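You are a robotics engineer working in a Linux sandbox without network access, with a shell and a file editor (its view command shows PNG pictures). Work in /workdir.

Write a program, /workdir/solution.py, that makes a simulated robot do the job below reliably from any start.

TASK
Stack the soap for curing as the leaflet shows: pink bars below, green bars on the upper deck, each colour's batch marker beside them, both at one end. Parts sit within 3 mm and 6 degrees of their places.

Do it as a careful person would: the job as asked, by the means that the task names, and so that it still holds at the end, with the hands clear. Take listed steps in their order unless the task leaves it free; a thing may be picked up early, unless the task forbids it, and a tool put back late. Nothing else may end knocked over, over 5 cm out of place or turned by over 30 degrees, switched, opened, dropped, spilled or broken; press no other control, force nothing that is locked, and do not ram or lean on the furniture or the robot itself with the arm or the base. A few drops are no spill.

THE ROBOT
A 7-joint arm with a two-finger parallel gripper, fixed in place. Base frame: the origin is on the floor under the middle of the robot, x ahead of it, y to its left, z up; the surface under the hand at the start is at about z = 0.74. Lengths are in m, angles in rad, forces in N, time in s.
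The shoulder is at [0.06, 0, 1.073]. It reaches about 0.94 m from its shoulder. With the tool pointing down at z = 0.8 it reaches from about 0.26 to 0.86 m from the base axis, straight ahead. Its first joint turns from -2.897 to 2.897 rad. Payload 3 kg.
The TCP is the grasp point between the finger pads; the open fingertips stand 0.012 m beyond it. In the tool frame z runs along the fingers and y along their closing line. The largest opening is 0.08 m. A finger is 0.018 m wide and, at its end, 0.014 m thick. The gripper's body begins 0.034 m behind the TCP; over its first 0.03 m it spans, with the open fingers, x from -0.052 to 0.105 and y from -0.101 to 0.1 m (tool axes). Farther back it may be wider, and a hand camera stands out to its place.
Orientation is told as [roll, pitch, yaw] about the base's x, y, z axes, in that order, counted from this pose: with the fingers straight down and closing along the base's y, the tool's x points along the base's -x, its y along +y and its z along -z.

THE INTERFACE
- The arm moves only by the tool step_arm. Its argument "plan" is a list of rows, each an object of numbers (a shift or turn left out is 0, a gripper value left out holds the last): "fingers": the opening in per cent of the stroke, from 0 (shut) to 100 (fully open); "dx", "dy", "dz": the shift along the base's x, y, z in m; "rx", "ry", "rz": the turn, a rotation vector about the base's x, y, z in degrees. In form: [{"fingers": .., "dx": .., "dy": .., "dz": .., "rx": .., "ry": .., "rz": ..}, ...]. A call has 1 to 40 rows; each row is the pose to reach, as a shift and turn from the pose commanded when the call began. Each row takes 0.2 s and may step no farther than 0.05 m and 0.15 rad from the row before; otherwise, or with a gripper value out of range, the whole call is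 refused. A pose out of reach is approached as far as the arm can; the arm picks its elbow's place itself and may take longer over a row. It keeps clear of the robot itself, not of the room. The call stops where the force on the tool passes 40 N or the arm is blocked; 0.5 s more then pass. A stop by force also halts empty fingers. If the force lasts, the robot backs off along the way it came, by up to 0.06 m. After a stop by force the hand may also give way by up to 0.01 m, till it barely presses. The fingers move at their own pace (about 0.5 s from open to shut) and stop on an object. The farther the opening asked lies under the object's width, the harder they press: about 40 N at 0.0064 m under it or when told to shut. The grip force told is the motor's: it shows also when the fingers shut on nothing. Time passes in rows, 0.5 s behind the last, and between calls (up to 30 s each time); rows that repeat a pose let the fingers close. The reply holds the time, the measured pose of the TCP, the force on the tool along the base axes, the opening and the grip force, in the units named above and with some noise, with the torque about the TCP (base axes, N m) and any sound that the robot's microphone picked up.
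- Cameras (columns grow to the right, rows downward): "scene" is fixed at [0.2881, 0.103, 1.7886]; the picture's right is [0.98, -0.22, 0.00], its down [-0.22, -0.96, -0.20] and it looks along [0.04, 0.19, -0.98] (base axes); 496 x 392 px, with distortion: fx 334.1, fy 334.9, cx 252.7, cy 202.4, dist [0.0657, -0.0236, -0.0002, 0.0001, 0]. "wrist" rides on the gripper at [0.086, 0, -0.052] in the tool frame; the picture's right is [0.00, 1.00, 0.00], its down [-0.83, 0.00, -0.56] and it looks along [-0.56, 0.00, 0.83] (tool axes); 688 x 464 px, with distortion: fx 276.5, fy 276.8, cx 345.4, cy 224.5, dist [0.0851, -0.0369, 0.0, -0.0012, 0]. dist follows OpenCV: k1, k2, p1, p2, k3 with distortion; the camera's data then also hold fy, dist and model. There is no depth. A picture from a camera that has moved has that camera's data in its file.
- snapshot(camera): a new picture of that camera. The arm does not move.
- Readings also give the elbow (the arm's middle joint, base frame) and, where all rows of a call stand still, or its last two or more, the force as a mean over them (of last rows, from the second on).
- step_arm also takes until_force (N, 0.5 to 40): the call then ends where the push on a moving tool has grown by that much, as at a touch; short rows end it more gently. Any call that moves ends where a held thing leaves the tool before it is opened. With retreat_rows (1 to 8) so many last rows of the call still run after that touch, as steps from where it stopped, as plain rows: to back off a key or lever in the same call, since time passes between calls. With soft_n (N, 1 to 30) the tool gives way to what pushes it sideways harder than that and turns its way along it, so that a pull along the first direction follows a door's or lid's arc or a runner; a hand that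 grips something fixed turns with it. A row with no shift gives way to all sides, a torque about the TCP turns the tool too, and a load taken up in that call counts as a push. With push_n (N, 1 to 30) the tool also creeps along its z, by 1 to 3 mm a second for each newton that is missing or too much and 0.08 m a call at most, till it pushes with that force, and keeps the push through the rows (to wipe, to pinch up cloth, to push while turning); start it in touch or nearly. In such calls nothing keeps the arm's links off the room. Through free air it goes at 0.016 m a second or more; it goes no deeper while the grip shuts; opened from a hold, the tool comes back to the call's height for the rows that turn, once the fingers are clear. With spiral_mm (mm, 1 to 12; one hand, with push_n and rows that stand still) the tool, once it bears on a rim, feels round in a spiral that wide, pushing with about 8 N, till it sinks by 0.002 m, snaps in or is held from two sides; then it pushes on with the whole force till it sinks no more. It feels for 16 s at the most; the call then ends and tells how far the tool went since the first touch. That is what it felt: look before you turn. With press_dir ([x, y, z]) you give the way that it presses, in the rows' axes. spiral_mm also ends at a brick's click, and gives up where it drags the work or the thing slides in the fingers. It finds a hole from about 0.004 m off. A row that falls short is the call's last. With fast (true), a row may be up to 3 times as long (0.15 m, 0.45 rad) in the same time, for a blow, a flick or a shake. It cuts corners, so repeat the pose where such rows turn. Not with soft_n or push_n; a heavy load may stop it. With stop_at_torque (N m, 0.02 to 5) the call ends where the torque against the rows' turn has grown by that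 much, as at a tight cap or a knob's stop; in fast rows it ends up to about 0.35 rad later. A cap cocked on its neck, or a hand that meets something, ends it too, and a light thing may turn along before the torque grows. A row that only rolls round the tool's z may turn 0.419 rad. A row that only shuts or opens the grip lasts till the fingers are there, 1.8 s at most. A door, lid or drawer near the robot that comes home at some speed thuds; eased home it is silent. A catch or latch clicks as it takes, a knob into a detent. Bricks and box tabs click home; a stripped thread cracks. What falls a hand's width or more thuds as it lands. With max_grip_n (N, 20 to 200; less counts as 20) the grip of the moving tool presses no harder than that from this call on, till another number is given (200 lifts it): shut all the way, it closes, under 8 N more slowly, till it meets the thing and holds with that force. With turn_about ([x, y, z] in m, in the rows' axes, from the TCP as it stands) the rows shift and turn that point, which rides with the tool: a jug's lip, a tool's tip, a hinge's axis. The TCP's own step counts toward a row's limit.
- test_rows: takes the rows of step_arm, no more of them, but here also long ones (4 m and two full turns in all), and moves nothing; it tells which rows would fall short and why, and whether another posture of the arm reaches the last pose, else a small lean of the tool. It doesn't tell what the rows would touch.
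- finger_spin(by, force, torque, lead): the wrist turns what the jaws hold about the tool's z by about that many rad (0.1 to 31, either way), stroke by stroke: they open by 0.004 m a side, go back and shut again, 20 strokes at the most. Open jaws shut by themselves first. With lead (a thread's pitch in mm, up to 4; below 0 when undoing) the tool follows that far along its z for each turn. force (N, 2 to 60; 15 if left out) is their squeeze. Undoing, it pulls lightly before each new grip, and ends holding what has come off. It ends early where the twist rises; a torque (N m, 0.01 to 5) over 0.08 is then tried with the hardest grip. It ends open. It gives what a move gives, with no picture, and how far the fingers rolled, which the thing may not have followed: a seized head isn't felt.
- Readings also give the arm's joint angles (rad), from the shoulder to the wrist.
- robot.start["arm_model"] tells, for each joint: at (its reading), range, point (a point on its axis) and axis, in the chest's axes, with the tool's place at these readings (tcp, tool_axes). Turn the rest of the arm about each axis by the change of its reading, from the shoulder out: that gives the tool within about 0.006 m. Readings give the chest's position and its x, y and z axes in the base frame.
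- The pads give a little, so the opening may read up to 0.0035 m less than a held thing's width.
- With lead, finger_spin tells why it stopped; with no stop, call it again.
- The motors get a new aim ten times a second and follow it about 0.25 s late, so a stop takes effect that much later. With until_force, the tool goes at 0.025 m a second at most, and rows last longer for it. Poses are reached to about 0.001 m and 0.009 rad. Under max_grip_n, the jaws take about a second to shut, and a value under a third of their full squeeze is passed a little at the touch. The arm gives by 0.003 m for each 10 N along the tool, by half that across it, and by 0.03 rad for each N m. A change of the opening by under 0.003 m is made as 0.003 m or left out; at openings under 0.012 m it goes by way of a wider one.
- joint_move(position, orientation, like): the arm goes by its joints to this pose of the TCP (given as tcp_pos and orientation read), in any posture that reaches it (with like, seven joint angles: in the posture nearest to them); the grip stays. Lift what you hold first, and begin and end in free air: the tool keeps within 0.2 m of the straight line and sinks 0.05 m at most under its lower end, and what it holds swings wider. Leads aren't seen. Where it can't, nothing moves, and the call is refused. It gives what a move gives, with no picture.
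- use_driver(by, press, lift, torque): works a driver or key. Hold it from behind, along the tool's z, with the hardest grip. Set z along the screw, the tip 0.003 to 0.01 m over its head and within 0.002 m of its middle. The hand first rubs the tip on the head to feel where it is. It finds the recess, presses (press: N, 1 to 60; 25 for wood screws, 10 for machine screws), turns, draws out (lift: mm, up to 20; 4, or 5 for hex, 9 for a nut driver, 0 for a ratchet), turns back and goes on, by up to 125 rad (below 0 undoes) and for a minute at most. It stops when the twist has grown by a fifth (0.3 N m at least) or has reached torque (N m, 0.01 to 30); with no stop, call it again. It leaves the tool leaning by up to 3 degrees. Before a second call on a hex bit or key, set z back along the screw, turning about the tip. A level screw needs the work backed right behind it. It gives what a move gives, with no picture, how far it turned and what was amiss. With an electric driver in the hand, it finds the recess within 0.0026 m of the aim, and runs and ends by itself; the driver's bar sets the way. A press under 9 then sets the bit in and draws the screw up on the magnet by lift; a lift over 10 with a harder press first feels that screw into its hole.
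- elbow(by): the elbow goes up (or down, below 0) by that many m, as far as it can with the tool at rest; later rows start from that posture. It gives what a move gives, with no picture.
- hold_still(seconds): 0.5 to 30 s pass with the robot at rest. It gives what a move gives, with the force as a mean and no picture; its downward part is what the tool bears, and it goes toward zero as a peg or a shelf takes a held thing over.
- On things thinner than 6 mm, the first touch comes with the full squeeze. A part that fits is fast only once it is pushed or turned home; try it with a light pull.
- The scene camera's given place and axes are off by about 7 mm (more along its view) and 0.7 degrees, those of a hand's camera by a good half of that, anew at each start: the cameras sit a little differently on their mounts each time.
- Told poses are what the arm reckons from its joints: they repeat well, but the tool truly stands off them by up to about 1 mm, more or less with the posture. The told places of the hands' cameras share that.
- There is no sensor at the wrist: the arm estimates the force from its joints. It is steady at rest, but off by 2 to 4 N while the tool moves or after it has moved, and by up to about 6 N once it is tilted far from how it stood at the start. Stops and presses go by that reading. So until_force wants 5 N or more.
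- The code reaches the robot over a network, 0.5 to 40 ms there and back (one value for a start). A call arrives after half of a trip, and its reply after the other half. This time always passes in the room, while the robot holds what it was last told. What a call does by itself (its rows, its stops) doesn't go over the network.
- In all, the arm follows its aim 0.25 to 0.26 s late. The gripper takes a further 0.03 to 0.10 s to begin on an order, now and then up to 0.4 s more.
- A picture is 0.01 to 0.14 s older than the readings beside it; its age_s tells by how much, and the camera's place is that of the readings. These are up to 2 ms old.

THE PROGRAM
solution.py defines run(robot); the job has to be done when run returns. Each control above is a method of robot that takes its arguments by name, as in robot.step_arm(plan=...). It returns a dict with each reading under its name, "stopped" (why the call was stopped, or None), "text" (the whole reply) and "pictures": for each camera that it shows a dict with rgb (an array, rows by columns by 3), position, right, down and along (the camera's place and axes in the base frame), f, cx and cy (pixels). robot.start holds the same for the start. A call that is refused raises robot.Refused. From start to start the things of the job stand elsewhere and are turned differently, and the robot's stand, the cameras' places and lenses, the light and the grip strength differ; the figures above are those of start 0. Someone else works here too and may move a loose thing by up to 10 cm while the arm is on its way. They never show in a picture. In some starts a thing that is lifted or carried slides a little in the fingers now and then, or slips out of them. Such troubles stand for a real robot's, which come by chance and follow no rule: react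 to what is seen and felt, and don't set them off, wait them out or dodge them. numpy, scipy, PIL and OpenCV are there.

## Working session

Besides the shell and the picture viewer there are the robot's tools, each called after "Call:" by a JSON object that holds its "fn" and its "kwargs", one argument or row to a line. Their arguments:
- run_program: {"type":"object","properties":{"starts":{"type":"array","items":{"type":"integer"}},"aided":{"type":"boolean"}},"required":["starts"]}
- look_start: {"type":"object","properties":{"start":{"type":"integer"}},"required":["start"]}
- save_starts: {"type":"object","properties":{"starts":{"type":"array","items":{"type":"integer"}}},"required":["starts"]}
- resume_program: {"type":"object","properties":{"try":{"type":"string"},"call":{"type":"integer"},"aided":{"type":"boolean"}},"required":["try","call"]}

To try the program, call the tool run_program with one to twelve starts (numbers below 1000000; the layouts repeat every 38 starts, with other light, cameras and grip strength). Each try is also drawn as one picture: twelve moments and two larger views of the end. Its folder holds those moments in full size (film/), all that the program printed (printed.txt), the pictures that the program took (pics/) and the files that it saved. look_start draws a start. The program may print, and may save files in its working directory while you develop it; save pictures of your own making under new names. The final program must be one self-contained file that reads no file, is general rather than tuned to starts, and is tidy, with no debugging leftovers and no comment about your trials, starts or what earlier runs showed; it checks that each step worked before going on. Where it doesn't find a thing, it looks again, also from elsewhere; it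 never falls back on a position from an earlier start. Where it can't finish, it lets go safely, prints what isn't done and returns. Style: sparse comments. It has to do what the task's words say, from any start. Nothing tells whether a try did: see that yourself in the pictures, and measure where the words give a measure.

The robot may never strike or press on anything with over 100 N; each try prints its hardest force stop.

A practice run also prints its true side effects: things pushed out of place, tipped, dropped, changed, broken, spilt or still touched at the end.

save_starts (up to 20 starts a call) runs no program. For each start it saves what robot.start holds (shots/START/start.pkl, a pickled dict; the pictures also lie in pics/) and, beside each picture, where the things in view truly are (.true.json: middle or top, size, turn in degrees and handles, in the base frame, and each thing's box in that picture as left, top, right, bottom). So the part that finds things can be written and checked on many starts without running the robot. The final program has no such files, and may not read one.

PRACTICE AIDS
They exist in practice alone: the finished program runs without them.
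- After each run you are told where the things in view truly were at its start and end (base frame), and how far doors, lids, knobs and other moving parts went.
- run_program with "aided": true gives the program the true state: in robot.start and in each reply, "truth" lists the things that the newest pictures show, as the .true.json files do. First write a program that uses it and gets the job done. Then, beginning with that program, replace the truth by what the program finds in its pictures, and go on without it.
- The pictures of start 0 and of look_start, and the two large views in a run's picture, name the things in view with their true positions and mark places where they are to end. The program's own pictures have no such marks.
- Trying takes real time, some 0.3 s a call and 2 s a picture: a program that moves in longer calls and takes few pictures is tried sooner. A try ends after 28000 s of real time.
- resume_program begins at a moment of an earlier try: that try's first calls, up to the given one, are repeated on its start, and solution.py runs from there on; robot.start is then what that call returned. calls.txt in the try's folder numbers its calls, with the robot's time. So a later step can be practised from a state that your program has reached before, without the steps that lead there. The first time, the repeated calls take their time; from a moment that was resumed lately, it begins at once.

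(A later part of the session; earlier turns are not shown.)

```bash
cd /workdir; ls; wc -l src/*; cat build.sh; cat src/a_base.py
```

```text
build.sh
c0.pkl
c1.pkl
cal0.py
cam.py
carries.py
col0.py
dl.py
drop.py
drops.pkl
ed.py
held
heldres.pkl
heldres_old.pkl
hl.py
keys.txt
lib0.py
m2.py
m3.py
m4.py
m5.py
meas.py
mkres.py
mkw.py
mo.py
o0.txt
o1.txt
pics
rec.out
rec.py
rec.txt
rec_bar1.txt
rl.py
runs
shots
sim.py
solution.py
src
src_013
src_016
src_019
src_020
start0
t1.py
t10.py
t11.py
t12.py
t13.py
t14.py
t15.py
t16.py
t17.py
t18.py
t19.py
t2.py
t20.py
t21.py
t22.py
t23.py
t24.py
t25.py
t26.py
t27.py
t28.py
t3.py
t30.py
t31.py
t32.py
t33.py
t34.py
t35.py
t36.py
t37.py
t38.py
t39.py
t4.py
t40.py
t41.py
t42.py
t43.py
t44.py
t45.py
t46.py
t47.py
t48.py
t49.py
t5.py
t50.py
t51.py
t52.py
t53.py
t54.py
t55.py
t56.out
t56.py
t57.py
t58.py
t6.py
t60.py
t61.py
t62.py
t63.py
t64.py
t65.py
t66.py
t67.py
t68.py
t7.py
t8.py
t9.py
tl.py
tv.py
v
worlds.pkl
x4.npy
   431 src/a_base.py
   230 src/b_detect.py
    98 src/b_find.py
   183 src/b_fit.py
   158 src/c_arm.py
   380 src/d_plan.py
    56 src/dev.py
   179 src/e_order.py
   432 src/f_job.py
    26 src/t_drop.py
    13 src/t_near.py
    15 src/t_reach.py
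    25 src/t_survey.py
  2226 total
cd /workdir/src; cat a_base.py b_find.py b_fit.py b_detect.py c_arm.py d_plan.py e_order.py f_job.py dev.py > ../solution.py; cd ..; python -c "import ast;ast.parse(open('solution.py').read())"; python -m pyflakes solution.py 2>/dev/null | head
"""Builds the soap curing stack in the leaflet's order: pink bars and marker, posts, deck, green bars and marker.

Poses are 4x4 matrices in the base frame, lengths in m, angles in rad.
"""
import itertools
from collections import Counter, namedtuple
from contextlib import suppress

import cv2
import numpy as np
from scipy import ndimage, sparse
from scipy.optimize import least_squares
from scipy.spatial import cKDTree
from scipy.spatial.transform import Rotation

TABLE = 0.74
DEG = np.pi / 180


class Failure(Exception):
    """The job can't go on."""


class Setback(Exception):
    """A step didn't work out, or things aren't where they were."""


class Misfit(Setback):
    """The held thing sits in the hand otherwise than its move allows."""


# ---------------------------------------------------------------- poses

def shift(x=0.0, y=0.0, z=0.0):
    T = np.eye(4)
    T[:3, 3] = x, y, z
    return T


def turn(x=0.0, y=0.0, z=0.0):
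    T = np.eye(4)
    T[:3, :3] = cv2.Rodrigues(np.array([x, y, z], float))[0]
    return T


def step(d):
    return shift(*d[:3]) @ turn(*d[3:])


def inv(T):
    out = np.eye(4)
    out[:3, :3] = T[:3, :3].T
    out[:3, 3] = -T[:3, 3] @ T[:3, :3]
    return out


def apply(T, points):
    return np.asarray(points) @ T[:3, :3].T + T[:3, 3]


def rotvec(T):
    return Rotation.from_matrix(T[:3, :3]).as_rotvec()


def heading(T):
    return np.arctan2(T[1, 0], T[0, 0])


def wrap(angle):
    return (angle + np.pi) % (2 * np.pi) - np.pi


def at_height(T, z):
    return shift(z=z - T[2, 3]) @ T


def backed(tool, distance):
    """A tool pose drawn back as nearly upward as it can be along its pads."""
    way = (0, 0, 1) - tool[2, 1] * tool[:3, 1]
    return shift(*(distance * way / norm(way))) @ tool


def apart(A, B):
    """Distance and angle between two poses."""
    return norm(A[:3, 3] - B[:3, 3]), np.arccos(np.clip(((A[:3, :3] * B[:3, :3]).sum() - 1) / 2, -1, 1))


def norm(v):
    return np.linalg.norm(v, axis=-1)


def either(*values):
    return sorted({s * v for v in values for s in (-1, 1)}, key=abs)


def ramp(x, low, high):
    return np.clip((x - low) / (high - low), 0, 1)


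DOWN = turn(y=np.pi)


# ---------------------------------------------------------------- shapes

class Solid:
    """A convex solid through rings of vertices (counter-clockwise, from the bottom up)."""

    def __init__(self, rings, sharp=True):
        rings = np.array(rings, float)
        levels, n = rings.shape[:2]
        self.corners = rings.reshape(-1, 3)
        self.centre = self.corners.mean(0)
        self.swollen = self.corners + 0.004 * np.sign(np.round(self.corners - self.centre, 6))
        after = np.roll(rings, -1, 1)
        normals = np.cross(after[:-1] - rings[:-1], rings[1:] - rings[:-1]).reshape(-1, 3)
        normals = np.vstack([normals / norm(normals)[:, None], [[0, 0, -1], [0, 0, 1]]])
        self.planes = np.c_[normals, -(normals @ self.corners.T).max(1)]
        self.edges = []
        for k, i in itertools.product(range(levels), range(n)):
            below = (k - 1) * n + i if k else -2
            above = k * n + i if k < levels - 1 else -1
            self.edges.append((rings[k, i], after[k, i], below, above, sharp or k in (0, levels - 1)))
            if k < levels - 1:
                self.edges.append((rings[k, i], rings[k + 1, i], above, k * n + (i - 1) % n, sharp))

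    def entry(self, eye, rays):
        """Where each ray from the eye enters the solid, in ray lengths; inf where it misses."""
        gap = self.planes[:, :3] @ eye + self.planes[:, 3]
        rate = rays @ self.planes[:, :3].T + 1e-12
        t = -gap / rate
        first = np.where(rate < 0, t, 0).max(1)
        last = np.where(rate > 0, t, np.inf).min(1)
        return np.where(first < last, first, np.inf)


def rectangle(xs, ys, z):
    x0, x1 = sorted(xs)
    y0, y1 = sorted(ys)
    return [(x0, y0, z), (x1, y0, z), (x1, y1, z), (x0, y1, z)]


def both(half, middle=0.0):
    return middle - half, middle + half


def box(xs, ys, zs):
    return Solid([rectangle(xs, ys, z) for z in sorted(zs)])


def lathe(*profile):
    a = np.arange(20) * np.pi / 10
    return Solid([np.c_[1.006 * r * np.cos(a), 1.006 * r * np.sin(a), np.full(20, z)] for r, z in profile], False)


def spread(a, b, spacing):
    n = max(1, round(norm(np.subtract(b, a)) / spacing))
    return a + np.outer((np.arange(n) + 0.5) / n, np.subtract(b, a))


def box_points(boxes, spacing):
    return np.array([p for spans in boxes for p in itertools.product(*(np.linspace(a, b, 2 + int((b - a) / spacing)) for a, b in spans))])


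class Shape:
    """Convex solids, with sample points on their edges (for pictures) and faces (for clearance)."""

    def __init__(self, solids, spacing=0.0025, holes=()):
        self.solids, self.spacing, self.holes = solids, spacing, holes
        corners = np.vstack([s.corners for s in solids])
        self.low, self.high = corners.min(0), corners.max(0)
        self.boxes = np.array([np.c_[s.corners.min(0), s.corners.max(0)] for s in solids])
        self.centre, self.half = (self.low + self.high) / 2, (self.high - self.low) / 2
        self.radius = norm(corners - self.centre).max()
        rows = [(p, (b - a) / norm(b - a), s.centre - p, s.planes[f], s.planes[g], sharp)
                for s in solids for a, b, f, g, sharp in s.edges for p in spread(a, b, spacing)]
        # Where solids adjoin there is no edge.
        rows = [row for row, gap in zip(rows, self.distance(np.array([r[0] + 3e-4 * np.array([r[3][:3] - r[4][:3], r[4][:3] - r[3][:3]]) for r in rows]).reshape(-1, 3)).reshape(-1, 2).min(1)) if gap > 0]
        for hole, a in itertools.product(holes, np.arange(16) * np.pi / 8):
            out = np.array([np.cos(a), np.sin(a), 0])
            rows.append((hole + 0.0055 * out, (-out[1], out[0], 0), out, (0, 0, 1, 0), (0, 0, -1, 0), True))
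        self.points, self.along, self.inward, self.face_a, self.face_b, self.sharp = map(np.array, zip(*rows))
        cells = np.random.default_rng(0).uniform(self.low, self.high, (4000, 3))
        self.body = cells[self.distance(cells) < -0.0015][:150]
        cell = max(0.005, 1.5 * spacing)
        cells = box_points([zip(self.low, self.high)], cell)
        cloud = np.vstack([corners, self.points, cells[abs(self.distance(cells) + 0.4 * cell) < 0.5 * cell]])
        self.cloud = cloud[np.unique(np.round(cloud / 0.002), axis=0, return_index=True)[1]]

    def distance(self, points):
        """Signed distance of points from the shape, a little low off its corners."""
        return np.min([(points @ s.planes[:, :3].T + s.planes[:, 3]).max(1) for s in self.solids], 0)

    def outline(self, eye):
        """Edge points that face the eye: places, directions, inward directions, and which lie on the silhouette."""
        eye = np.append(eye, 1)
        a, b = self.face_a @ eye > 0, self.face_b @ eye > 0
        use = (a != b) | (a & b & self.sharp)
        return self.points[use], self.along[use], self.inward[use], (a != b)[use]


SLOTS = 0.046 * (np.arange(6) - 2.5)
RIDGES = 0.020 * (np.arange(4) - 1.5)
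SLOT_DEPTH = 0.008
HOLE_X, HOLE_Y = 0.157, 0.040
HOLES = np.array([(x * HOLE_X, y * HOLE_Y, 0) for x in (-1, 1) for y in (-1, 0, 1)])
PEG, POST_BODY = 0.013, 0.095
DECK_HEIGHT, BASE_HEIGHT, HOLDER_HEIGHT = 0.018, 0.028, 0.016


def rack():
    solids = [Solid([rectangle(both(half, x), both(0.047), z)
                     for half, z in ((0.0085, -SLOT_DEPTH), (0.0085, -0.002), (0.0065, 0))])
              for x in 0.046 * np.arange(-3, 4)]
    for s in (-1, 1):
        solids += [box((s * 0.142, s * 0.172), both(0.055), (-DECK_HEIGHT, 0)),
                   box(both(0.142), (s * 0.047, s * 0.055), (-DECK_HEIGHT, 0)),
                   box(both(0.142), (s * 0.018, s * 0.032), (-0.014, -SLOT_DEPTH))]
    return Shape(solids, 0.005, HOLES)


# A rack's origin is the middle of its top; every other origin is the middle of the foot, with x across the thickness.
LOW_PEG = lathe((0.003, 0), (0.005, 0.003), (0.005, PEG))
SHAPES = {
    "bar": Shape([box(both(0.013), both(0.044), (0, 0.0655))]
                 + [Solid([rectangle(both(0.012), both(0.004, y), 0.0655), rectangle(both(0.0118), both(0.0015, y), 0.0675)])
                    for y in RIDGES]),
    "marker": Shape([box(both(0.006), both(0.022), (0.021, 0.051)), lathe((0.009, PEG), (0.009, 0.021)), LOW_PEG], 0.0015),
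    "post": Shape([lathe((0.009, PEG), (0.009, PEG + POST_BODY)), LOW_PEG,
                   lathe((0.005, PEG + POST_BODY), (0.005, 0.118), (0.003, 0.121))]),
    "base": rack(),
    "deck": rack(),
    "holder": Shape([box(both(0.0675), both(0.020), (0, HOLDER_HEIGHT))], 0.004),
    "leaflet": Shape([Solid([rectangle(both(0.212), (0, 0.195), 0), rectangle(both(0.212), (0.140, 0.144), 0.266)])], 0.008),
}
SHAPES["leaflet"].cloud = SHAPES["leaflet"].cloud * (1.03, 1.03, 1.06) - (0, 0.006, 0)


class Thing:
    def __init__(self, kind, colour, T):
        self.kind, self.colour, self.T = kind, colour, T
        self.shape = SHAPES[kind]
        self.place = self.pose = None
        self.strayed = self.awry = False

    def __str__(self):
        return f"{self.colour} {self.kind}" if self.kind in ("bar", "marker") else self.kind

    @property
    def centre(self):
        return apply(self.T, self.shape.centre)

    @property
    def upright(self):
        return self.T[2, 2] > 0.97

    @property
    def cloud(self):
        return apply(self.T, self.shape.cloud)

    @property
    def sort(self):
        return self.kind, self.colour

    @property
    def done(self):
        return self.place is not None and self.place.wants == self.sort

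    def at(self, T):
        return Thing(self.kind, self.colour, T)

    def entry(self, eye, rays):
        out = np.full(len(rays), np.inf)
        to = self.centre - eye
        near = to @ to - (rays @ to) ** 2 / (rays ** 2).sum(1) < self.shape.radius ** 2
        if near.any():
            eye, rays = apply(inv(self.T), eye), rays[near] @ self.T[:3, :3]
            out[near] = np.min([s.entry(eye, rays) for s in self.shape.solids], 0)
        return out

    def distance(self, points):
        return self.shape.distance(apply(inv(self.T), points))

    def overlaps(self, other):
        if norm(self.centre - other.centre) > self.shape.radius + other.shape.radius:
            return False
        return any((a.distance(apply(b.T, b.shape.body)) < -0.001).mean() > 0.04 for a, b in ((self, other), (other, self)))


def finger_solids(opening):
    """Both fingers as the hand camera sees them, slightly enlarged, in the tool frame."""
    levels = ((-0.045, 0.008, 0.027), (-0.022, 0.008, 0.027), (-0.007, 0, 0.0155), (0.0105, 0, 0.0155))
    solids = []
    for s in (-1, 1):
        rings = [rectangle(both(0.0105), (s * (opening / 2 + a - 0.0012), s * (opening / 2 + b)), z) for z, a, b in levels]
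        solids += [Solid(rings[k:k + 2]) for k in range(3)]
    return solids


def hand_boxes(opening):
    """The gripper as boxes in the tool frame (rows of x, y and z spans); the first ten are the fingers."""
    w = opening / 2
    steps = ((0, 0.0145, -0.007, 0.012), (0, 0.0163, -0.0105, -0.007), (0, 0.0182, -0.013, -0.0105),
             (0.003, 0.021, -0.018, -0.013), (0.005, 0.026, -0.036, -0.018))
    fingers = [(both(0.009), sorted((s * (w + a), s * (w + b))), (z0, z1)) for s in (-1, 1) for a, b, z0, z1 in steps]
    return np.array(fingers + [
        (both(0.021), both(0.102), (-0.065, -0.034)), (both(0.032), both(0.104), (-0.130, -0.065)),
        ((-0.053, -0.02), both(0.020), (-0.088, -0.038)), ((0.068, 0.108), both(0.018), (-0.082, -0.038)),
        ((0.02, 0.08), both(0.008), (-0.120, -0.060)), (both(0.05), both(0.05), (-0.300, -0.105)),
        (both(0.045), both(0.095), (-0.165, -0.130))])


# ---------------------------------------------------------------- pictures

def chroma(rgb):
    log = np.log(cv2.GaussianBlur(rgb.astype(np.float32), (0, 0), 0.8) + 6)
    return np.stack([log[..., 0] - log[..., 1], log[..., 2] - log[..., 1]], -1)


def colour_cast(picture):
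    values = chroma(picture["rgb"])[picture["rgb"][..., 1] > 50]
    cast = np.array([0.03, -0.08])
    for reach in (0.16, 0.1):
        cast = np.median(np.vstack([values[norm(values - cast) < reach], cast]), 0)
    return cast.astype(np.float32)


class View:
    """A picture with its camera model, the likeness of each pixel to each colour, and the fingers in it."""

    # hue and half its width in degrees, and the saturations between which the likeness rises
    COLOURS = {"pink": (14, 32, 0.09, 0.19), "green": (-140, 38, 0.07, 0.16), "blue": (128, 30, 0.07, 0.16),
               "wood": (-57, 22, 0.15, 0.26), "brown": (-43, 19, 0.24, 0.36)}

    def __init__(self, picture, cast, fix=np.eye(4), tool=None, opening=None):
        self.rgb = picture["rgb"]
        self.smooth = cv2.GaussianBlur(self.rgb, (0, 0), 0.6)
        u, _, vt = np.linalg.svd(np.array([picture["right"], picture["down"], picture["along"]]).T)
        self.told = shift(*picture["position"])
        self.told[:3, :3] = u @ vt
        self.T = self.told @ fix
        self.f = np.array([picture["f"], picture.get("fy", picture["f"])])
        self.c = np.array([picture["cx"], picture["cy"]])
        self.dist = np.array(picture.get("dist", np.zeros(5)), float)
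        self.size = np.array(self.rgb.shape[1::-1])
        self.tool, self.opening = tool, opening
        raw = chroma(self.rgb)
        self.like = self.classify(raw - cast, self.COLOURS)
        self.like["brown"] *= ramp((raw - cast) @ np.float32([1, 0.55]), 0.08, 0.14)
        # Overexposure washes out both the colour and the cast.
        glare = ramp(self.smooth.max(-1).astype(np.float32), 200, 232)
        for name, like in self.classify(2.2 * raw, ("pink", "green")).items():
            self.like[name] = np.maximum(self.like[name], glare * like)
        self.like["white"] = ramp(norm(raw - cast), 0.2, 0.11) * ramp(self.smooth[..., 1].astype(np.float32), 25, 45)
        self.like["dark"] = ramp(self.smooth.max(-1).astype(np.float32), 42, 26) * (1 - self.like["blue"])
        self.frame = np.ones(self.rgb.shape[:2], np.uint8)
        self.frame[-16:] = tool is None
        self.free = self.frame.copy()
        if tool is not None:
            for solid in finger_solids(opening):
                self.paint(self.free, apply(tool, solid.corners), 0)

    def classify(self, c, names):
        hue, saturation = np.degrees(np.arctan2(c[..., 1], c[..., 0])), norm(c)
        return {name: ramp(abs((hue - h + 180) % 360 - 180), w + 6, w - 6) * ramp(saturation, low, high)
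                for name in names for h, w, low, high in [self.COLOURS[name]]}

    @property
    def eye(self):
        return self.T[:3, 3]

    def project(self, points):
        q = (np.asarray(points) - self.eye) @ self.T[:3, :3]
        z = np.maximum(q[..., 2], 1e-4)
        x, y = q[..., 0] / z, q[..., 1] / z
        r = np.minimum(x * x + y * y, 2.6)
        k1, k2, p1, p2, k3 = self.dist
        g = 1 + r * (k1 + r * (k2 + r * k3))
        xc, yc = np.clip(x, -2, 2), np.clip(y, -2, 2)
        uv = np.stack([x * g + 2 * p1 * xc * yc + p2 * (r + 2 * xc * xc), y * g + p1 * (r + 2 * yc * yc) + 2 * p2 * xc * yc], -1)
        return np.clip(uv * self.f + self.c, -2e4, 2e4)

    def rays(self, uv):
        camera = np.array([[self.f[0], 0, self.c[0]], [0, self.f[1], self.c[1]], [0, 0, 1]])
        xy = cv2.undistortPoints(np.array(uv, float).reshape(-1, 1, 2), camera, self.dist)[:, 0]
        return np.c_[xy, np.ones(len(xy))] @ self.T[:3, :3].T

    def on_level(self, uv, z):
        rays = self.rays(uv)
        return self.eye + rays * ((z - self.eye[2]) / np.minimum(rays[:, 2:], -0.02))

    def paint(self, image, points, value):
        hull = cv2.convexHull(np.round(self.project(points)).astype(np.int32))
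        cv2.fillConvexPoly(image, hull, value)

    def hide(self, thing):
        for solid, image in itertools.product(thing.shape.solids, (self.free, self.frame)):
            self.paint(image, apply(thing.T, solid.swollen), 0)

    def likeness(self, thing, uv):
        own = sample(self.like[thing.colour], uv)
        also = {"marker": {"white": 0.7}, "post": {"wood": 0.3, "dark": 0.5}}.get(thing.kind, {})
        return np.max([own] + [weight * sample(self.like[name], uv) for name, weight in also.items()], 0)

    def edge_likeness(self, thing, points, lines):
        """The likeness along lines of pixels across a thing's edge points; pegs are of bare wood."""
        peg = (abs(points[:, 2] - PEG - POST_BODY / 2) > POST_BODY / 2 + 1e-4) & (thing.kind in ("marker", "post"))
        return np.where(peg[:, None], sample(self.like["wood"], lines), self.likeness(thing, lines))

    def sees(self, points, things, depth=None):
        """Which points lie in the picture with nothing before them (or before `depth` along their rays)."""
        uv, local = self.project(points), apply(inv(self.tool), points)
        held = (abs(local[:, 1]) < self.opening / 2 + 0.002) & (local[:, 2] < 0.03) | (local[:, 0] > 0.011)
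        keep = np.where(held, sample(self.frame, uv), sample(self.free, uv)) > 0.99
        rays = points[keep] - self.eye
        first = np.min([t.entry(self.eye, rays) for t in things] + [np.full(len(rays), np.inf)], 0)
        keep[keep] = first > (1 if depth is None else depth[keep]) - 0.0008 / norm(rays)
        return keep


def sample(image, uv, method=cv2.INTER_LINEAR):
    if not uv.size:
        return np.zeros(uv.shape[:-1] + image.shape[2:], np.float32)
    grid = np.asarray(uv, np.float32).reshape(-1, uv.shape[-2], 2)
    out = cv2.remap(image, grid, None, method, borderMode=cv2.BORDER_CONSTANT, borderValue=0)
    return out.reshape(uv.shape[:-1] + image.shape[2:]).astype(np.float32)


def level_grid(centre, half, z, cell):
    a = np.arange(-round(half / cell), round(half / cell) + 1) * cell
    x, y = np.meshgrid(centre[0] + a, centre[1] + a)
    return np.stack([x, y, np.full(x.shape, z)], -1)
```

```bash
cd /workdir; cat src/b_find.py
```

```text
# ---------------------------------------------------------------- finding the racks

def table_centre(views):
    for view in views:
        v, u = np.nonzero(cv2.erode((view.like["blue"] * view.free > 0.8).astype(np.uint8), np.ones((3, 3))))
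        if len(u) > 500:
            points = view.on_level(np.c_[u, v], TABLE)
            points = points[norm(points[:, :2]) < 1.15]
            if len(points) > 500:
                return np.mean(np.percentile(points, [5, 95], axis=0), 0)
    return None


def best_matches(image, grid, template, half, yaws, count, apart):
    """Best places (score, x, y, yaw) of a pattern, given as a function of x and y, in a level map."""
    cell = grid[0, 1, 0] - grid[0, 0, 0]
    patch = level_grid((0, 0), half, 0, cell)
    scores = np.array([cv2.filter2D(image, -1, template(*apply(turn(z=-yaw), patch).transpose(2, 0, 1)[:2]).astype(np.float32),
                                    borderType=cv2.BORDER_CONSTANT) for yaw in yaws])
    best, which, found = scores.max(0), scores.argmax(0), []
    for _ in range(count):
        i = np.unravel_index(best.argmax(), best.shape)
        found.append((best[i], *grid[i][:2], yaws[which[i]]))
        best[norm(grid - grid[i]) < apart] = -1
    return found


def rack_pattern(x, y):
    inside = (abs(x) < 0.172) & (abs(y) < 0.055)
    slot = abs(x[..., None] - SLOTS).min(-1) < 0.0135
    gaps = slot & ((abs(y) < 0.015) | (abs(abs(y) - 0.04) < 0.005))
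    wood = inside & ~(slot & (abs(y) < 0.047) & (abs(abs(y) - 0.025) > 0.006))
    around = (abs(x) < 0.19) & (abs(y) < 0.073) & ((abs(x) > 0.177) | (abs(y) > 0.061))
    return wood / wood.sum() - 0.6 * gaps / gaps.sum() - 0.4 * around / around.sum()


def find_racks(view, centre, away):
    """The base and the deck on the table, with y pointing roughly along `away`, or None."""
    grid = level_grid(centre, 0.45, TABLE + 0.02, 0.003)
    uv = view.project(grid)
    lit = view.like["wood"] * ramp(view.rgb[..., 0].astype(np.float32), 35, 70)
    found = best_matches(sample(lit, uv), grid, rack_pattern, 0.205, np.arange(0, 180, 2) * DEG, 2, 0.105)
    if found[1][0] < 0.3:
        return None
    poses, blue = [], []
    for _, x, y, yaw in found:
        T = shift(x, y, TABLE) @ turn(z=yaw)
        poses.append(T if T[:2, 1] @ away[:2] > 0 else T @ turn(z=np.pi))
        gaps = np.array([(s + a, b, 0.004) for s in SLOTS for a in (-0.008, 0, 0.008) for b in np.arange(-0.012, 0.013, 0.004)])
        blue.append(sample(view.like["blue"], view.project(apply(T, gaps))).mean())
    k = int(np.argmin(blue))
    return Thing("base", "wood", poses[k] @ shift(z=BASE_HEIGHT)), Thing("deck", "wood", poses[1 - k] @ shift(z=DECK_HEIGHT))


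def find_hole(view, point, reach):
    """The pixel of a dark round hole near a point on a level face, or None."""
    sight = view.eye - point
    grid = level_grid(point, reach + 0.008, point[2], 0.0004)
    uv = view.project(grid)
    if sight[2] < 0.45 * norm(sight) or sample(view.free, uv)[::8, ::8].mean() < 0.9:
        return None
    red = sample(view.rgb, uv, cv2.INTER_CUBIC)[..., 0]
    closed = cv2.morphologyEx(red, cv2.MORPH_CLOSE, cv2.getStructuringElement(cv2.MORPH_ELLIPSE, (37, 37)))
    _, _, stats, centres = cv2.connectedComponentsWithStats((red < 0.57 * closed - 2).astype(np.uint8))
    for (left, top, w, h, area), middle in zip(stats[1:], centres[1:]):
        offset = (middle - len(grid) // 2) * 0.0004
        whole = min(left, top) > 0 and max(left + w, top + h) < len(grid)
        if whole and 380 < area < 800 and abs(w - h) < 5 and 0.7 < area / (w * h) < 0.88 and norm(offset) < reach:
            return view.project(point + np.append(offset, 0))
    return None


def calibrate(views, racks):
    """Fits the hand camera's mounting error and the racks' poses to their holes. Returns the error as a pose."""
    starts = [r.T for r in racks]

    def use(x):
        for view in views:
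            view.T = view.told @ step(x[:6])
        for r, T, d in zip(racks, starts, x[6:].reshape(-1, 3)):
            r.T = T @ shift(d[0], d[1]) @ turn(z=d[2])
        return np.vstack([apply(r.T, HOLES) for r in racks])

    def errors(x):
        holes = use(x)
        return np.concatenate([view.project(holes[k]) - uv for view, k, uv in seen] + [x[:3] / 0.01, x[3:6] / 0.02])

    x = np.zeros(6 + 3 * len(racks))
    for reach in (0.016, 0.007, 0.004):
        holes = use(x)
        seen = [(view, k, uv) for view in views for k, hole in enumerate(holes)
                for uv in [find_hole(view, hole, reach)] if uv is not None]
        if len(seen) < 16:
            return None
        x = least_squares(errors, x, loss="cauchy" if reach < 0.01 else "soft_l1", f_scale=0.5, x_scale=0.001).x
    return step(x[:6]) if np.median(abs(errors(x))) < 0.5 else None
```

```bash
cd /workdir; cat src/b_fit.py src/b_detect.py
```

```text
# ---------------------------------------------------------------- fitting shapes to pictures

def seen_edges(view, thing, others):
    """A thing's visible edge points: places, pixels, inward normals there, how squarely each shows, silhouette flags."""
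    points, along, inward, rim = thing.shape.outline(apply(inv(thing.T), view.eye))
    keep = view.sees(apply(thing.T, points), [thing, *others])
    points, along, inward, rim = points[keep], along[keep], inward[keep], rim[keep]
    uv, ahead, inside = (view.project(apply(thing.T, points + d)) for d in (0, 1e-4 * along, 1e-3 * inward))
    length = norm(ahead - uv) + 1e-9
    normal = (ahead - uv)[:, ::-1] * (1, -1) / length[:, None]
    normal *= np.where(((inside - uv) * normal).sum(1) < 0, -1, 1)[:, None]
    return points, uv, normal, length * norm(apply(thing.T, points) - view.eye) / (1e-4 * view.f[0]), rim


def edge_matches(view, thing, others, reach):
    """Pairs a thing's visible edge points with colour edges: points, normals, matched pixels, weights, silhouette flags."""
    points, uv, normal, square, rim = seen_edges(view, thing, others)
    if len(points) < 6:
        return None
    if not len(thing.shape.holes):
        rim = rim & np.isinf(thing.entry(view.eye, view.rays(uv - 1.5 * normal)))
    pixels = np.maximum(1.2, reach * view.f[0] / norm(apply(thing.T, points) - view.eye))[:, None]
    s = np.arange(-np.ceil(pixels.max()) - 2.5, np.ceil(pixels.max()) + 2.6, 0.5)
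    line = uv[:, None] + s[:, None] * normal[:, None]
    colour, like, free = sample(view.smooth, line, cv2.INTER_CUBIC), view.edge_likeness(thing, points, line), sample(view.frame, line)
    change = norm(colour[:, 2:] - colour[:, :-2])
    here, before, after = change[:, 3:-3], change[:, 2:-4], change[:, 4:-2]
    inner, outer, s = like[:, 8:], like[:, :-8], s[4:-4]
    fits = np.where(rim[:, None], (0.1 + inner) * (1 - 0.6 * outer), 0.4 * np.minimum(inner, outer))
    strength = np.minimum(here / (colour[:, 4:-4].mean(-1) + 25), 0.45) * fits * (here >= before) * (here > after)
    strength *= (abs(s) <= pixels + 0.3) * (free[:, 4:-4] > 0.99)
    rows = np.arange(len(uv))
    best = rows, (strength * np.exp(-0.7 * (s / pixels) ** 2)).argmax(1)
    offset = s[best[1]] + 0.25 * np.clip((after[best] - before[best]) / (2 * here[best] - before[best] - after[best] + 1e-6), -1, 1)
    weight = ramp(strength[best], 0.01, 0.12) * ramp(square, 0.2, 0.5)
    return points, normal, uv + offset[:, None] * normal, weight, rim & (square > 0.4)


def fit(thing, views, others, freedom, reaches=(0.004, 0.002, 0.001), frame=None):
    """Moves a thing onto its edges in the pictures and returns the share of its outline that meets an edge.

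    `freedom` tells how far it may plausibly shift and turn along the axes of `frame` (default: level, at its middle).
    """
    frame = shift(*thing.centre) if frame is None else frame
    local, freedom = inv(frame) @ thing.T, np.array(freedom, float)
    axes = np.diag(freedom)[freedom > 0]
    x = np.zeros(len(axes))

    def errors(x):
        T = frame @ step(x @ axes) @ local
        return np.concatenate([((view.project(apply(T, m[0])) - m[2]) * m[1]).sum(1) for view, m in matches])

    for reach in reaches:
        matches = [(view, m) for view in views for m in [edge_matches(view, thing, others, reach)] if m]
        if not matches:
            return 0.0
        weight, rim = (np.concatenate([m[k] for _, m in matches]) for k in (3, 4))
        pixel = np.concatenate([np.full(len(m[0]), norm(thing.centre - view.eye) / view.f[0]) for view, m in matches])
        now = errors(x)
        J = np.array([(errors(x + d) - now) / 1e-3 for d in 1e-3 * np.eye(len(x))]).reshape(len(x), len(now)).T
        start, left = x, now
        for width in (0.6, 0.4, 0.25, 0.25):
            w = 0.25 * weight / (1 + (left / np.maximum(0.5, width * reach / pixel)) ** 2) ** 2
            x = start - np.linalg.solve(J.T @ (w[:, None] * J) + np.eye(len(x)), J.T @ (w * now) + start)
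            left = now + J @ (x - start)
        thing.T = frame @ step(x @ axes) @ local
    met = ramp(weight, 0, 0.5) * (abs(left) < np.maximum(0.9, 0.0006 / pixel))
    return met @ rim / (rim.sum() + 5)


def refit(thing, views, others, freedom, offsets, frame=None):
    """Like `fit`, but from several offsets along the axes of `frame`, keeping the best."""
    frame = shift(*thing.centre) if frame is None else frame
    tries = [thing.at(frame @ step(d) @ inv(frame) @ thing.T) for d in offsets]
    supports = [fit(t, views, others, freedom, frame=frame) for t in tries]
    k = int(np.argmax(supports))
    thing.T = tries[k].T
    return supports[k]


def evidence(thing, view):
    """How many pixels of a held thing's outline speak for its pose, by edge and by colour, and how many there are."""
    points, uv, normal, square, rim = seen_edges(view, thing, [])
    if len(points) < 6:
        return 0.0, 1.0
    line = uv[:, None] + np.arange(-5, 6)[:, None] * normal[:, None]
    rim = rim & np.isinf(thing.entry(view.eye, view.rays(line[:, 3])))
    on_body = np.isfinite(thing.shape.solids[0].entry(apply(inv(thing.T), view.eye), view.rays(line[:, 7]) @ thing.T[:3, :3]))
    colour = sample(view.smooth, line, cv2.INTER_CUBIC)
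    change = norm(colour[:, 2:] - colour[:, :-2]) / (colour[:, 1:-1].mean(-1) + 25)
    edge = ramp(change[:, 3:6].max(1) - 0.5 * np.minimum(change[:, 1], change[:, 7]), 0.03, 0.15)
    inner, outer = view.likeness(thing, line[:, 8:]).mean(1), sample(view.like[thing.colour], line[:, :3]).mean(1)
    votes = np.where(rim, edge - 0.5 + on_body * (inner - 0.5) - 0.5 * outer, 0.4 * (edge - 0.3))
    length = thing.shape.spacing * square * view.f[0] / norm(apply(thing.T, points) - view.eye)
    return votes @ length, rim @ length + 1


# The evidence per pixel of outline from which a pose in the hand is believed, and from which the search ends.
BELIEF = {"bar": (0.65, 0.8), "marker": (0.5, 0.8), "post": (0.45, 0.6), "deck": (0.25, 0.4)}


def find_slide(thing, view):
    """The pose to which a thing has slid and turned from where it was gripped, and whether the picture bears that out."""
    down = -view.tool[2, :3]
    frame = view.tool @ turn(y=np.arctan2(down[0], down[2]))
    pads = apply(view.tool, box_points([(both(0.009), (y, y), (-0.007, 0.012)) for y in both(view.opening / 2)], 0.003))
    dangling, marker = thing.kind == "post" and view.opening < 0.013, thing.kind == "marker"
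    rolling = dangling or marker and view.opening > 0.044
    loose = np.array([0.003, 0.0007, 0.01, 0.05 if rolling else 0.005, 0.06, 0.05 if marker else 0.003])
    stiff, free = loose * (0.1, 1, 1, 0.1, 0.1, 1), loose * (2, 1, 1, 1, 2.5, 1)
    fair, plain = BELIEF[thing.kind]

    def attempt(offset, freedom=loose):
        trial = thing.at(frame @ step(offset) @ inv(frame) @ thing.T)
        fit(trial, [view], [], freedom, (0.006, 0.003, 0.002, 0.001) if freedom is free else (0.004, 0.002, 0.001), frame)
        change = inv(frame) @ trial.T @ inv(thing.T) @ frame
        d = np.r_[change[:3, 3], rotvec(change)]
        votes, length = evidence(trial, view)
        oddness = 3000 * abs(d[0] - d[2] * d[4] / 2) + 20 * ramp(abs(d[4]), 0, 2 * DEG) + 40 * abs(d[4])
        oddness *= 3 if thing.kind == "post" and not dangling else 1
        oddness += 8 * (d[2] > 0.0022) + 3000 * max(0, -d[2] - 0.002) + 150 * marker * norm(d[3::2])
        oddness += 1e5 * max(0, abs(trial.distance(pads).min() + 0.001) - 0.0015)
        return votes - oddness, votes / length, d

    slides, rng = np.arange(0, 0.046, 0.003), np.random.default_rng(0)
    scatter = np.array([0.012, 0, 0.012, 0.1 * rolling, 0.25, 0.1 * marker])
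    tries = [attempt((0, 0, z, 0, 0, 0), stiff) for z in slides]
    first = tries[0]
    tries += [attempt((z * a / 2, 0, z, 0, a, 0)) for z in slides[::2] for a in np.array(either(*range(3, 50, 7))) * DEG]
    for scale, count, freedom in ((1.3, 40, free), (1, 20, free), (0.5, 15, loose), (0.25, 15, loose)):
        tries.sort(key=lambda t: -t[0])
        if tries[0][1] > plain and not dangling:
            break
        tries += [attempt(t[2] + rng.normal(0, scale * scatter), freedom) for t in tries[:6] for _ in range(count)]
    score, support, d = max(tries, key=lambda t: t[0])
    if abs(d[0]) < 0.004 and norm(d[3:5]) < 3.5 * DEG and not dangling:
        # Changes too small to tell are left out.
        d = attempt(d * (0, 0, 1, 0, 0, 1), stiff)[2]
        d *= abs(d) > (np.inf, np.inf, 0.0022, np.inf, np.inf, DEG)
    log("load", thing, first=first[1], sup=support, gain=score - first[0], d=1000 * d[:3], r=d[3:] / DEG, n=len(tries))
    return frame @ step(d) @ inv(frame) @ thing.T, support > fair


def ridge_evidence(bar, views, others):
    """Positive if the outline of a bar's top shows the ridges, negative if it is straight."""
    ys, zs, evidence = np.arange(-0.0395, 0.04, 0.001), np.arange(0.062, 0.0711, 0.00025), 0.0
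    for view, x in itertools.product(views, (-0.013, 0.013)):
        sheet = apply(bar.T, [[(x, y, z) for y in ys] for z in zs])
        uv = view.project(sheet)
        free = view.sees(sheet[-1], others) & np.isinf(bar.entry(view.eye, sheet[-1] - view.eye)) & (sheet[-1, :, 2] > TABLE + 0.005)
        if free.mean() > 0.8:
            colours = sample(view.smooth, uv, cv2.INTER_CUBIC)
            heights = zs[2:-2][norm(colours[4:] - colours[:-4]).argmax(0)].reshape(4, 20)
            left, crest, right = (np.median(heights[:, k:k + 4], 1) for k in (0, 8, 16))
            rise = crest - (left + right) / 2
            bumps = (abs(left - right) < 0.0008) * (abs(rise - 0.0012) < 0.0018) * (2 * ramp(rise, 0.0002, 0.0009) - 1)
            across, along = uv[-1, 40] - uv[0, 40], uv[0, 41] - uv[0, 39]
            evidence += ramp(abs(np.linalg.det([across, along])) / norm(along), 3.5, 6) * bumps.mean()
    return evidence


def right_way_up(bar, views, others):
    """A bar's pose, turned over if its ridges are on the other side."""
    other = bar.at(bar.T @ shift(z=0.066) @ turn(y=np.pi))
    fit(other, views, others, ON_TABLE, (0.002, 0.001))
    log("ridges", bar, a=ridge_evidence(bar, views, others), b=ridge_evidence(other, views, others))
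    return max(bar, other, key=lambda t: ridge_evidence(t, views, others) + 0.3 * t.upright).T


def filling(thing, views, others):
    """How much of a thing shows its colour where it should, and how much of it is in view (1 for a whole view)."""
    points = apply(thing.T, thing.shape.body)
    values = [view.likeness(thing, view.project(points[view.sees(points, others, thing.entry(view.eye, points - view.eye))]))
              for view in views]
    values = np.concatenate(values)
    return values.sum() / max(len(values), 1), len(values) / len(points)


ON_TABLE = (0.01, 0.01, 0, 0, 0, 0.2)
LOOSE = (0.01, 0.01, 0.01, 0.2, 0.2, 0.2)
NUDGES = 0.003 * np.array([(x, y, 0, 0, 0, 0) for x, y in ((0, 0), (1, 0), (-1, 0), (0, 1), (0, -1))])


# ---------------------------------------------------------------- finding the other things

# Resting poses on the table, the handiest first, each with the height at which it is looked for.
RESTS = {
    "bar": [(shift(), 0.0655), (shift(0, 0.033, 0.044) @ turn(x=90 * DEG), 0.088), (shift(-0.033, 0, 0.013) @ turn(y=90 * DEG), 0.026)],
    "marker": [(shift(), 0.051), (shift(-0.025, 0, 0.0105) @ turn(y=95 * DEG), 0.0125)],
    "post": [(shift(z=0.003), 0.095), (shift(-0.06, 0, 0.009) @ turn(y=90 * DEG), 0.010)],
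    "holder": [(shift(), HOLDER_HEIGHT)],
    "base": [(shift(z=BASE_HEIGHT), BASE_HEIGHT)],
    "deck": [(shift(z=DECK_HEIGHT), DECK_HEIGHT)],
}


def level_map(views, probe, grid, known):
    """How well the views agree that each point of a level grid has the probe's colour, known things left aside."""
    total, count = np.zeros(grid.shape[:2]), np.zeros(grid.shape[:2])
    for view in views:
        free = view.free.copy()
        for thing in known:
            for solid in thing.shape.solids:
                corners = apply(thing.T, solid.corners)
                if corners[:, 2].max() > grid[0, 0, 2] - 0.004:
                    view.paint(free, np.c_[corners[:, :2], np.maximum(corners[:, 2], grid[0, 0, 2])], 0)
        uv = view.project(grid)
        sight = view.eye - grid
        weight = sample(free, uv) * ramp(sight[..., 2] / norm(sight), 0.25, 0.5)
        total += weight * view.likeness(probe, uv)
        count += weight
    return total / (count + 0.05)


def candidates(views, kind, colour, rest, table, known, count):
    T, level = rest
    probe = Thing(kind, colour, T)
    grid = level_grid(table.T[:2, 3], 0.5, TABLE + level, 0.002)
    image = ramp(level_map(views, probe, grid, known), 0.3, 0.9).astype(np.float32)

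    def pattern(x, y):
        gap = probe.distance(np.c_[x.ravel(), y.ravel(), np.full(x.size, level - 0.003)]).reshape(x.shape)
        inside = gap < 0
        distance = cv2.distanceTransform((~inside).astype(np.uint8), cv2.DIST_L2, 3) * 0.002
        ring = (distance > 0.003) & (distance < 0.011)
        return inside / inside.sum() - 0.8 * ring / ring.sum()

    upright = T[2, 2] > 0.9
    yaws = np.arange(0, 1 if kind == "post" and upright else 360 if kind == "marker" and not upright else 180, 5) * DEG
    reach = 0.025 if kind == "post" and upright else probe.shape.radius + 0.012
    return [(score, probe.at(shift(x, y, TABLE) @ turn(z=yaw) @ T))
            for score, x, y, yaw in best_matches(image * table.holds(grid, -0.04), grid, pattern, reach, yaws, count, 0.02)
            if score > 0.25 and table.holds((x, y, TABLE), -0.01)]


def find_leaflet(views, base):
    def pattern(x, y):
        sheet = (abs(x) < 0.208) & (abs(y - 0.012) < 0.008)
        before = (abs(x) < 0.208) & (abs(y + 0.010) < 0.006)
        beside = (abs(abs(x) - 0.228) < 0.010) & (abs(y - 0.012) < 0.012)
        return sheet / sheet.sum() - 0.5 * before / before.sum() - 0.5 * beside / beside.sum()

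    leaflet = Thing("leaflet", "white", np.eye(4))
    grid = level_grid(apply(base.T, (0, 0.12, 0)), 0.36, TABLE, 0.003)
    image = level_map(views, leaflet, grid, []).astype(np.float32)
    (score, x, y, yaw), = best_matches(image, grid, pattern, 0.25, heading(base.T) + np.arange(-40, 41) * DEG, 1, 0)
    leaflet.T = shift(x, y, TABLE) @ turn(z=yaw)
    return leaflet if score > 0.45 else None


class Table:
    """The blue top, with y pointing the leaflet's way."""

    half = np.array([0.394, 0.309])

    def __init__(self, views, leaflet):
        def pattern(x, y):
            edge = np.maximum(abs(x) - self.half[0], abs(y) - self.half[1])
            return -np.sign(edge) * (abs(edge) < 0.02)

        grid = level_grid(leaflet.T[:2, 3], 0.65, TABLE, 0.005)
        image = level_map(views, Thing("holder", "blue", np.eye(4)), grid, []).astype(np.float32)
        (_, x, y, yaw), = best_matches(image, grid, pattern, 0.48, heading(leaflet.T) + np.arange(-12, 13) * DEG, 1, 0)
        self.T = shift(x, y, TABLE) @ turn(z=yaw)

    def margin(self, points):
        return (self.half - abs(apply(inv(self.T), points)[..., :2])).min(-1)

    def holds(self, points, margin=0.0):
        return self.margin(points) > margin


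def unexplained(view, probe, known):
    """+1 where the probe's colour shows and no known thing accounts for it, -1 where the probe can't be, else 0."""
    alike, tall = 1 - view.free, np.zeros_like(view.free)
    for thing in known:
        for solid in thing.shape.solids:
            corners = apply(thing.T, solid.swollen)
            if thing.colour in (probe.colour, "white") or (thing.colour, probe.colour) == ("brown", "wood"):
                view.paint(alike, corners, 1)
            elif corners[:, 2].max() > TABLE + 0.04:
                view.paint(tall, corners, 1)
    own = ramp(view.like[probe.colour], 0.3, 0.8) * (1 - alike)
    if len(probe.shape.holes):
        own = cv2.morphologyEx(own, cv2.MORPH_CLOSE, cv2.getStructuringElement(cv2.MORPH_ELLIPSE, (41, 41)))
    other = ramp(view.likeness(probe, np.indices(own.shape)[::-1].transpose(1, 2, 0)), 0.5, 0.1) * (1 - alike) * (1 - tall)
    return (own - other * (1 - own)).astype(np.float32)


def fit_block(half, point, eyes, rays, depths, weights):
    """The pose near a point of a block that meets as many rays of positive weight, and as few others, as can be."""
    rng, count = np.random.default_rng(0), 900
    R, t = Rotation.random(count, rng).as_matrix(), point + rng.normal(0, 0.3 * norm(half), (count, 3))
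    for scale in 0.72 ** np.arange(12):
        t[:, 2] = np.maximum(t[:, 2], TABLE + abs(R[:, 2]) @ half)
        start = ((eyes @ R) - (t[:, None] @ R)).astype(np.float32)
        rate = 1 / ((rays @ R).astype(np.float32) + 1e-9)
        middle, span = -start * rate, half.astype(np.float32) * abs(rate)
        first = (middle - span).max(-1)
        score = (first < np.minimum((middle + span).min(-1), depths)) @ weights
        best = np.argsort(-score)[:int(6 + 50 * scale)]
        parents = np.resize(best, count if scale > 0.3 else count // 2)
        noise = scale * rng.normal(0, 1, (len(parents), 6)) * (np.arange(len(parents)) >= len(best))[:, None]
        R, t = R[parents] @ Rotation.from_rotvec(0.3 * noise[:, 3:]).as_matrix(), t[parents] + 0.008 * noise[:, :3]
    T = shift(*t[0])
    T[:3, :3] = R[0]
    return T


def tumbled(views, probe, known, table):
    """Possible poses of a thing that lies askew or on top of others."""
    maps = [unexplained(view, probe, known) for view in views]
    grid = np.vstack([level_grid(table.T[:2, 3], 0.5, TABLE + z, 0.007) for z in np.arange(0.008, 0.22, 0.01)])
    votes = sum(sample(cv2.blur(image, (5, 5)), view.project(grid)) for view, image in zip(views, maps)) * table.holds(grid, -0.02)
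    box = np.c_[probe.shape.low, probe.shape.high] if len(probe.shape.holes) else probe.shape.boxes[0]
    half = (box[:, 1] - box[:, 0]) / 2
    for _ in range(4):
        point = grid[np.unravel_index(votes.argmax(), votes.shape)]
        near = norm(grid - point) < norm(half)
        if votes.max() < 1.2:
            break
        point = np.average(grid[near], 0, ramp(votes[near], 0.6 * votes.max(), votes.max()))
        votes[near] = 0
        eyes, rays, weights = [], [], []
        for view, image in zip(views, maps):
            disc = level_grid((0, 0), 1, 0, 0.1).reshape(-1, 3)
            uv = view.project(point + (1.2 * norm(half) + 0.015) * disc[norm(disc) < 1] @ view.T[:3, :3].T)
            weight = sample(image, uv)
            if (weight > 0.5).sum() > 2:
                rays.append(view.rays(uv[weight != 0]))
                weights.append(weight[weight != 0])
                eyes.append(np.tile(view.eye, (len(rays[-1]), 1)))
        if len(rays) < 2:
            continue
        depths = np.concatenate([np.min([t.entry(eye[0], r) for t in known], 0) for eye, r in zip(eyes, rays)])
        T = fit_block(half, point, np.vstack(eyes), np.vstack(rays), depths + 0.002, np.concatenate(weights))
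        for flip in (np.eye(4), turn(x=np.pi)):
            thing = probe.at(T @ flip @ shift(*-box.mean(1)))
            fit(thing, views, known, LOOSE, (0.008, 0.004))
            along = np.eye(6)[half.argmax()] * (0.003 + 0.03 * half.max())
            refit(thing, views, known, LOOSE, [k * along for k in (0, -1, 1)], thing.T @ shift(*thing.shape.centre))
            if thing.kind == "post":
                thing.T = thing.T @ turn(z=np.arctan2(thing.T[2, 1], thing.T[2, 0]) + np.pi)
            yield thing


def can_rest(thing, known):
    """Whether a thing touches another or stands firmly on the table."""
    cloud = thing.cloud
    feet = cloud[cloud[:, 2] < TABLE + 0.004, :2].astype(np.float32)
    return (any(t.distance(cloud).min() < 0.004 for t in known)
            or len(feet) > 2 and cv2.pointPolygonTest(cv2.convexHull(feet), tuple(thing.centre[:2]), True) > -0.003)


def sure(thing, support):
    return support > (0.67 if len(thing.shape.holes) else 0.5)


def search(views, wanted, known, table, attempts=range(4)):
    """Looks for things, given as (kind, colour), besides the known ones. Returns each found with whether it was plain to see.

    The attempts go from standing things (0) to lying ones (1) and to any pose (from 2 on).
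    """
    wanted, found = list(wanted), {}
    for attempt in attempts:
        taken = known + list(found)
        offers = sorted((offer for kind, colour in set(wanted) for rest in RESTS[kind][:3 if attempt else 1]
                         for offer in candidates(views, kind, colour, rest, table, taken, wanted.count((kind, colour)) + 2)),
                        key=lambda offer: -offer[0])
        likely, rated = [], []
        for score, thing in offers:
            if score > 0.5 and not any(thing.overlaps(t) for t in taken + likely):
                likely.append(thing)
        if attempt > 1:
            offers += [(0, thing) for sort in set(wanted) for thing in tumbled(views, Thing(*sort, None), taken, table)
                       if can_rest(thing, taken + [t for t in likely if not t.overlaps(thing)])]
        for score, thing in offers:
            if not any(thing.overlaps(t) for t in taken):
                others = taken + [t for t in likely if t is not thing and not t.overlaps(thing)]
                support = fit(thing, views, others, ON_TABLE)
                if attempt and score and support > 0.25:
                    support = refit(thing, views, others, ON_TABLE, 2 * NUDGES)
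                fill, seen = filling(thing, views, others)
                if attempt:
                    log("offer", thing, at=1000 * thing.centre, z=thing.T[2, :3], score=score, sup=support, fill=fill, seen=seen)
                passable = attempt > 1 and support > (0.3 if thing.kind == "bar" else 0.4)
                if (sure(thing, support) or passable) and fill > 0.45 and seen > 0.6:
                    rated.append((support * fill + 0.04 * bool(score), thing))
        for _, thing in sorted(rated, key=lambda r: -r[0]):
            if thing.sort in wanted and not any(thing.overlaps(t) for t in known + list(found)):
                wanted.remove(thing.sort)
                found[thing] = attempt == 0
        if not wanted:
            break
    return found


def stray_area(view, things, spot, reach=0.2):
    """How much pink or green that belongs to no known thing shows round a spot."""
    area = 0.0
    for colour in ("pink", "green"):
        known = 1 - view.free
        for thing in things:
            if thing.colour in (colour, "white"):
                for solid in thing.shape.solids:
                    view.paint(known, apply(thing.T, solid.swollen), 1)
        v, u = np.nonzero(cv2.erode(((view.like[colour] > 0.7) & (known == 0) & (view.smooth.max(-1) > 50)).astype(np.uint8), np.ones((5, 5))))
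        if len(u):
            points = view.on_level(np.c_[u, v], max(spot[2], TABLE + 0.03))
            area += ((norm(points - view.eye) / view.f[0]) ** 2)[norm(points - spot) < reach].sum()
    return area
```

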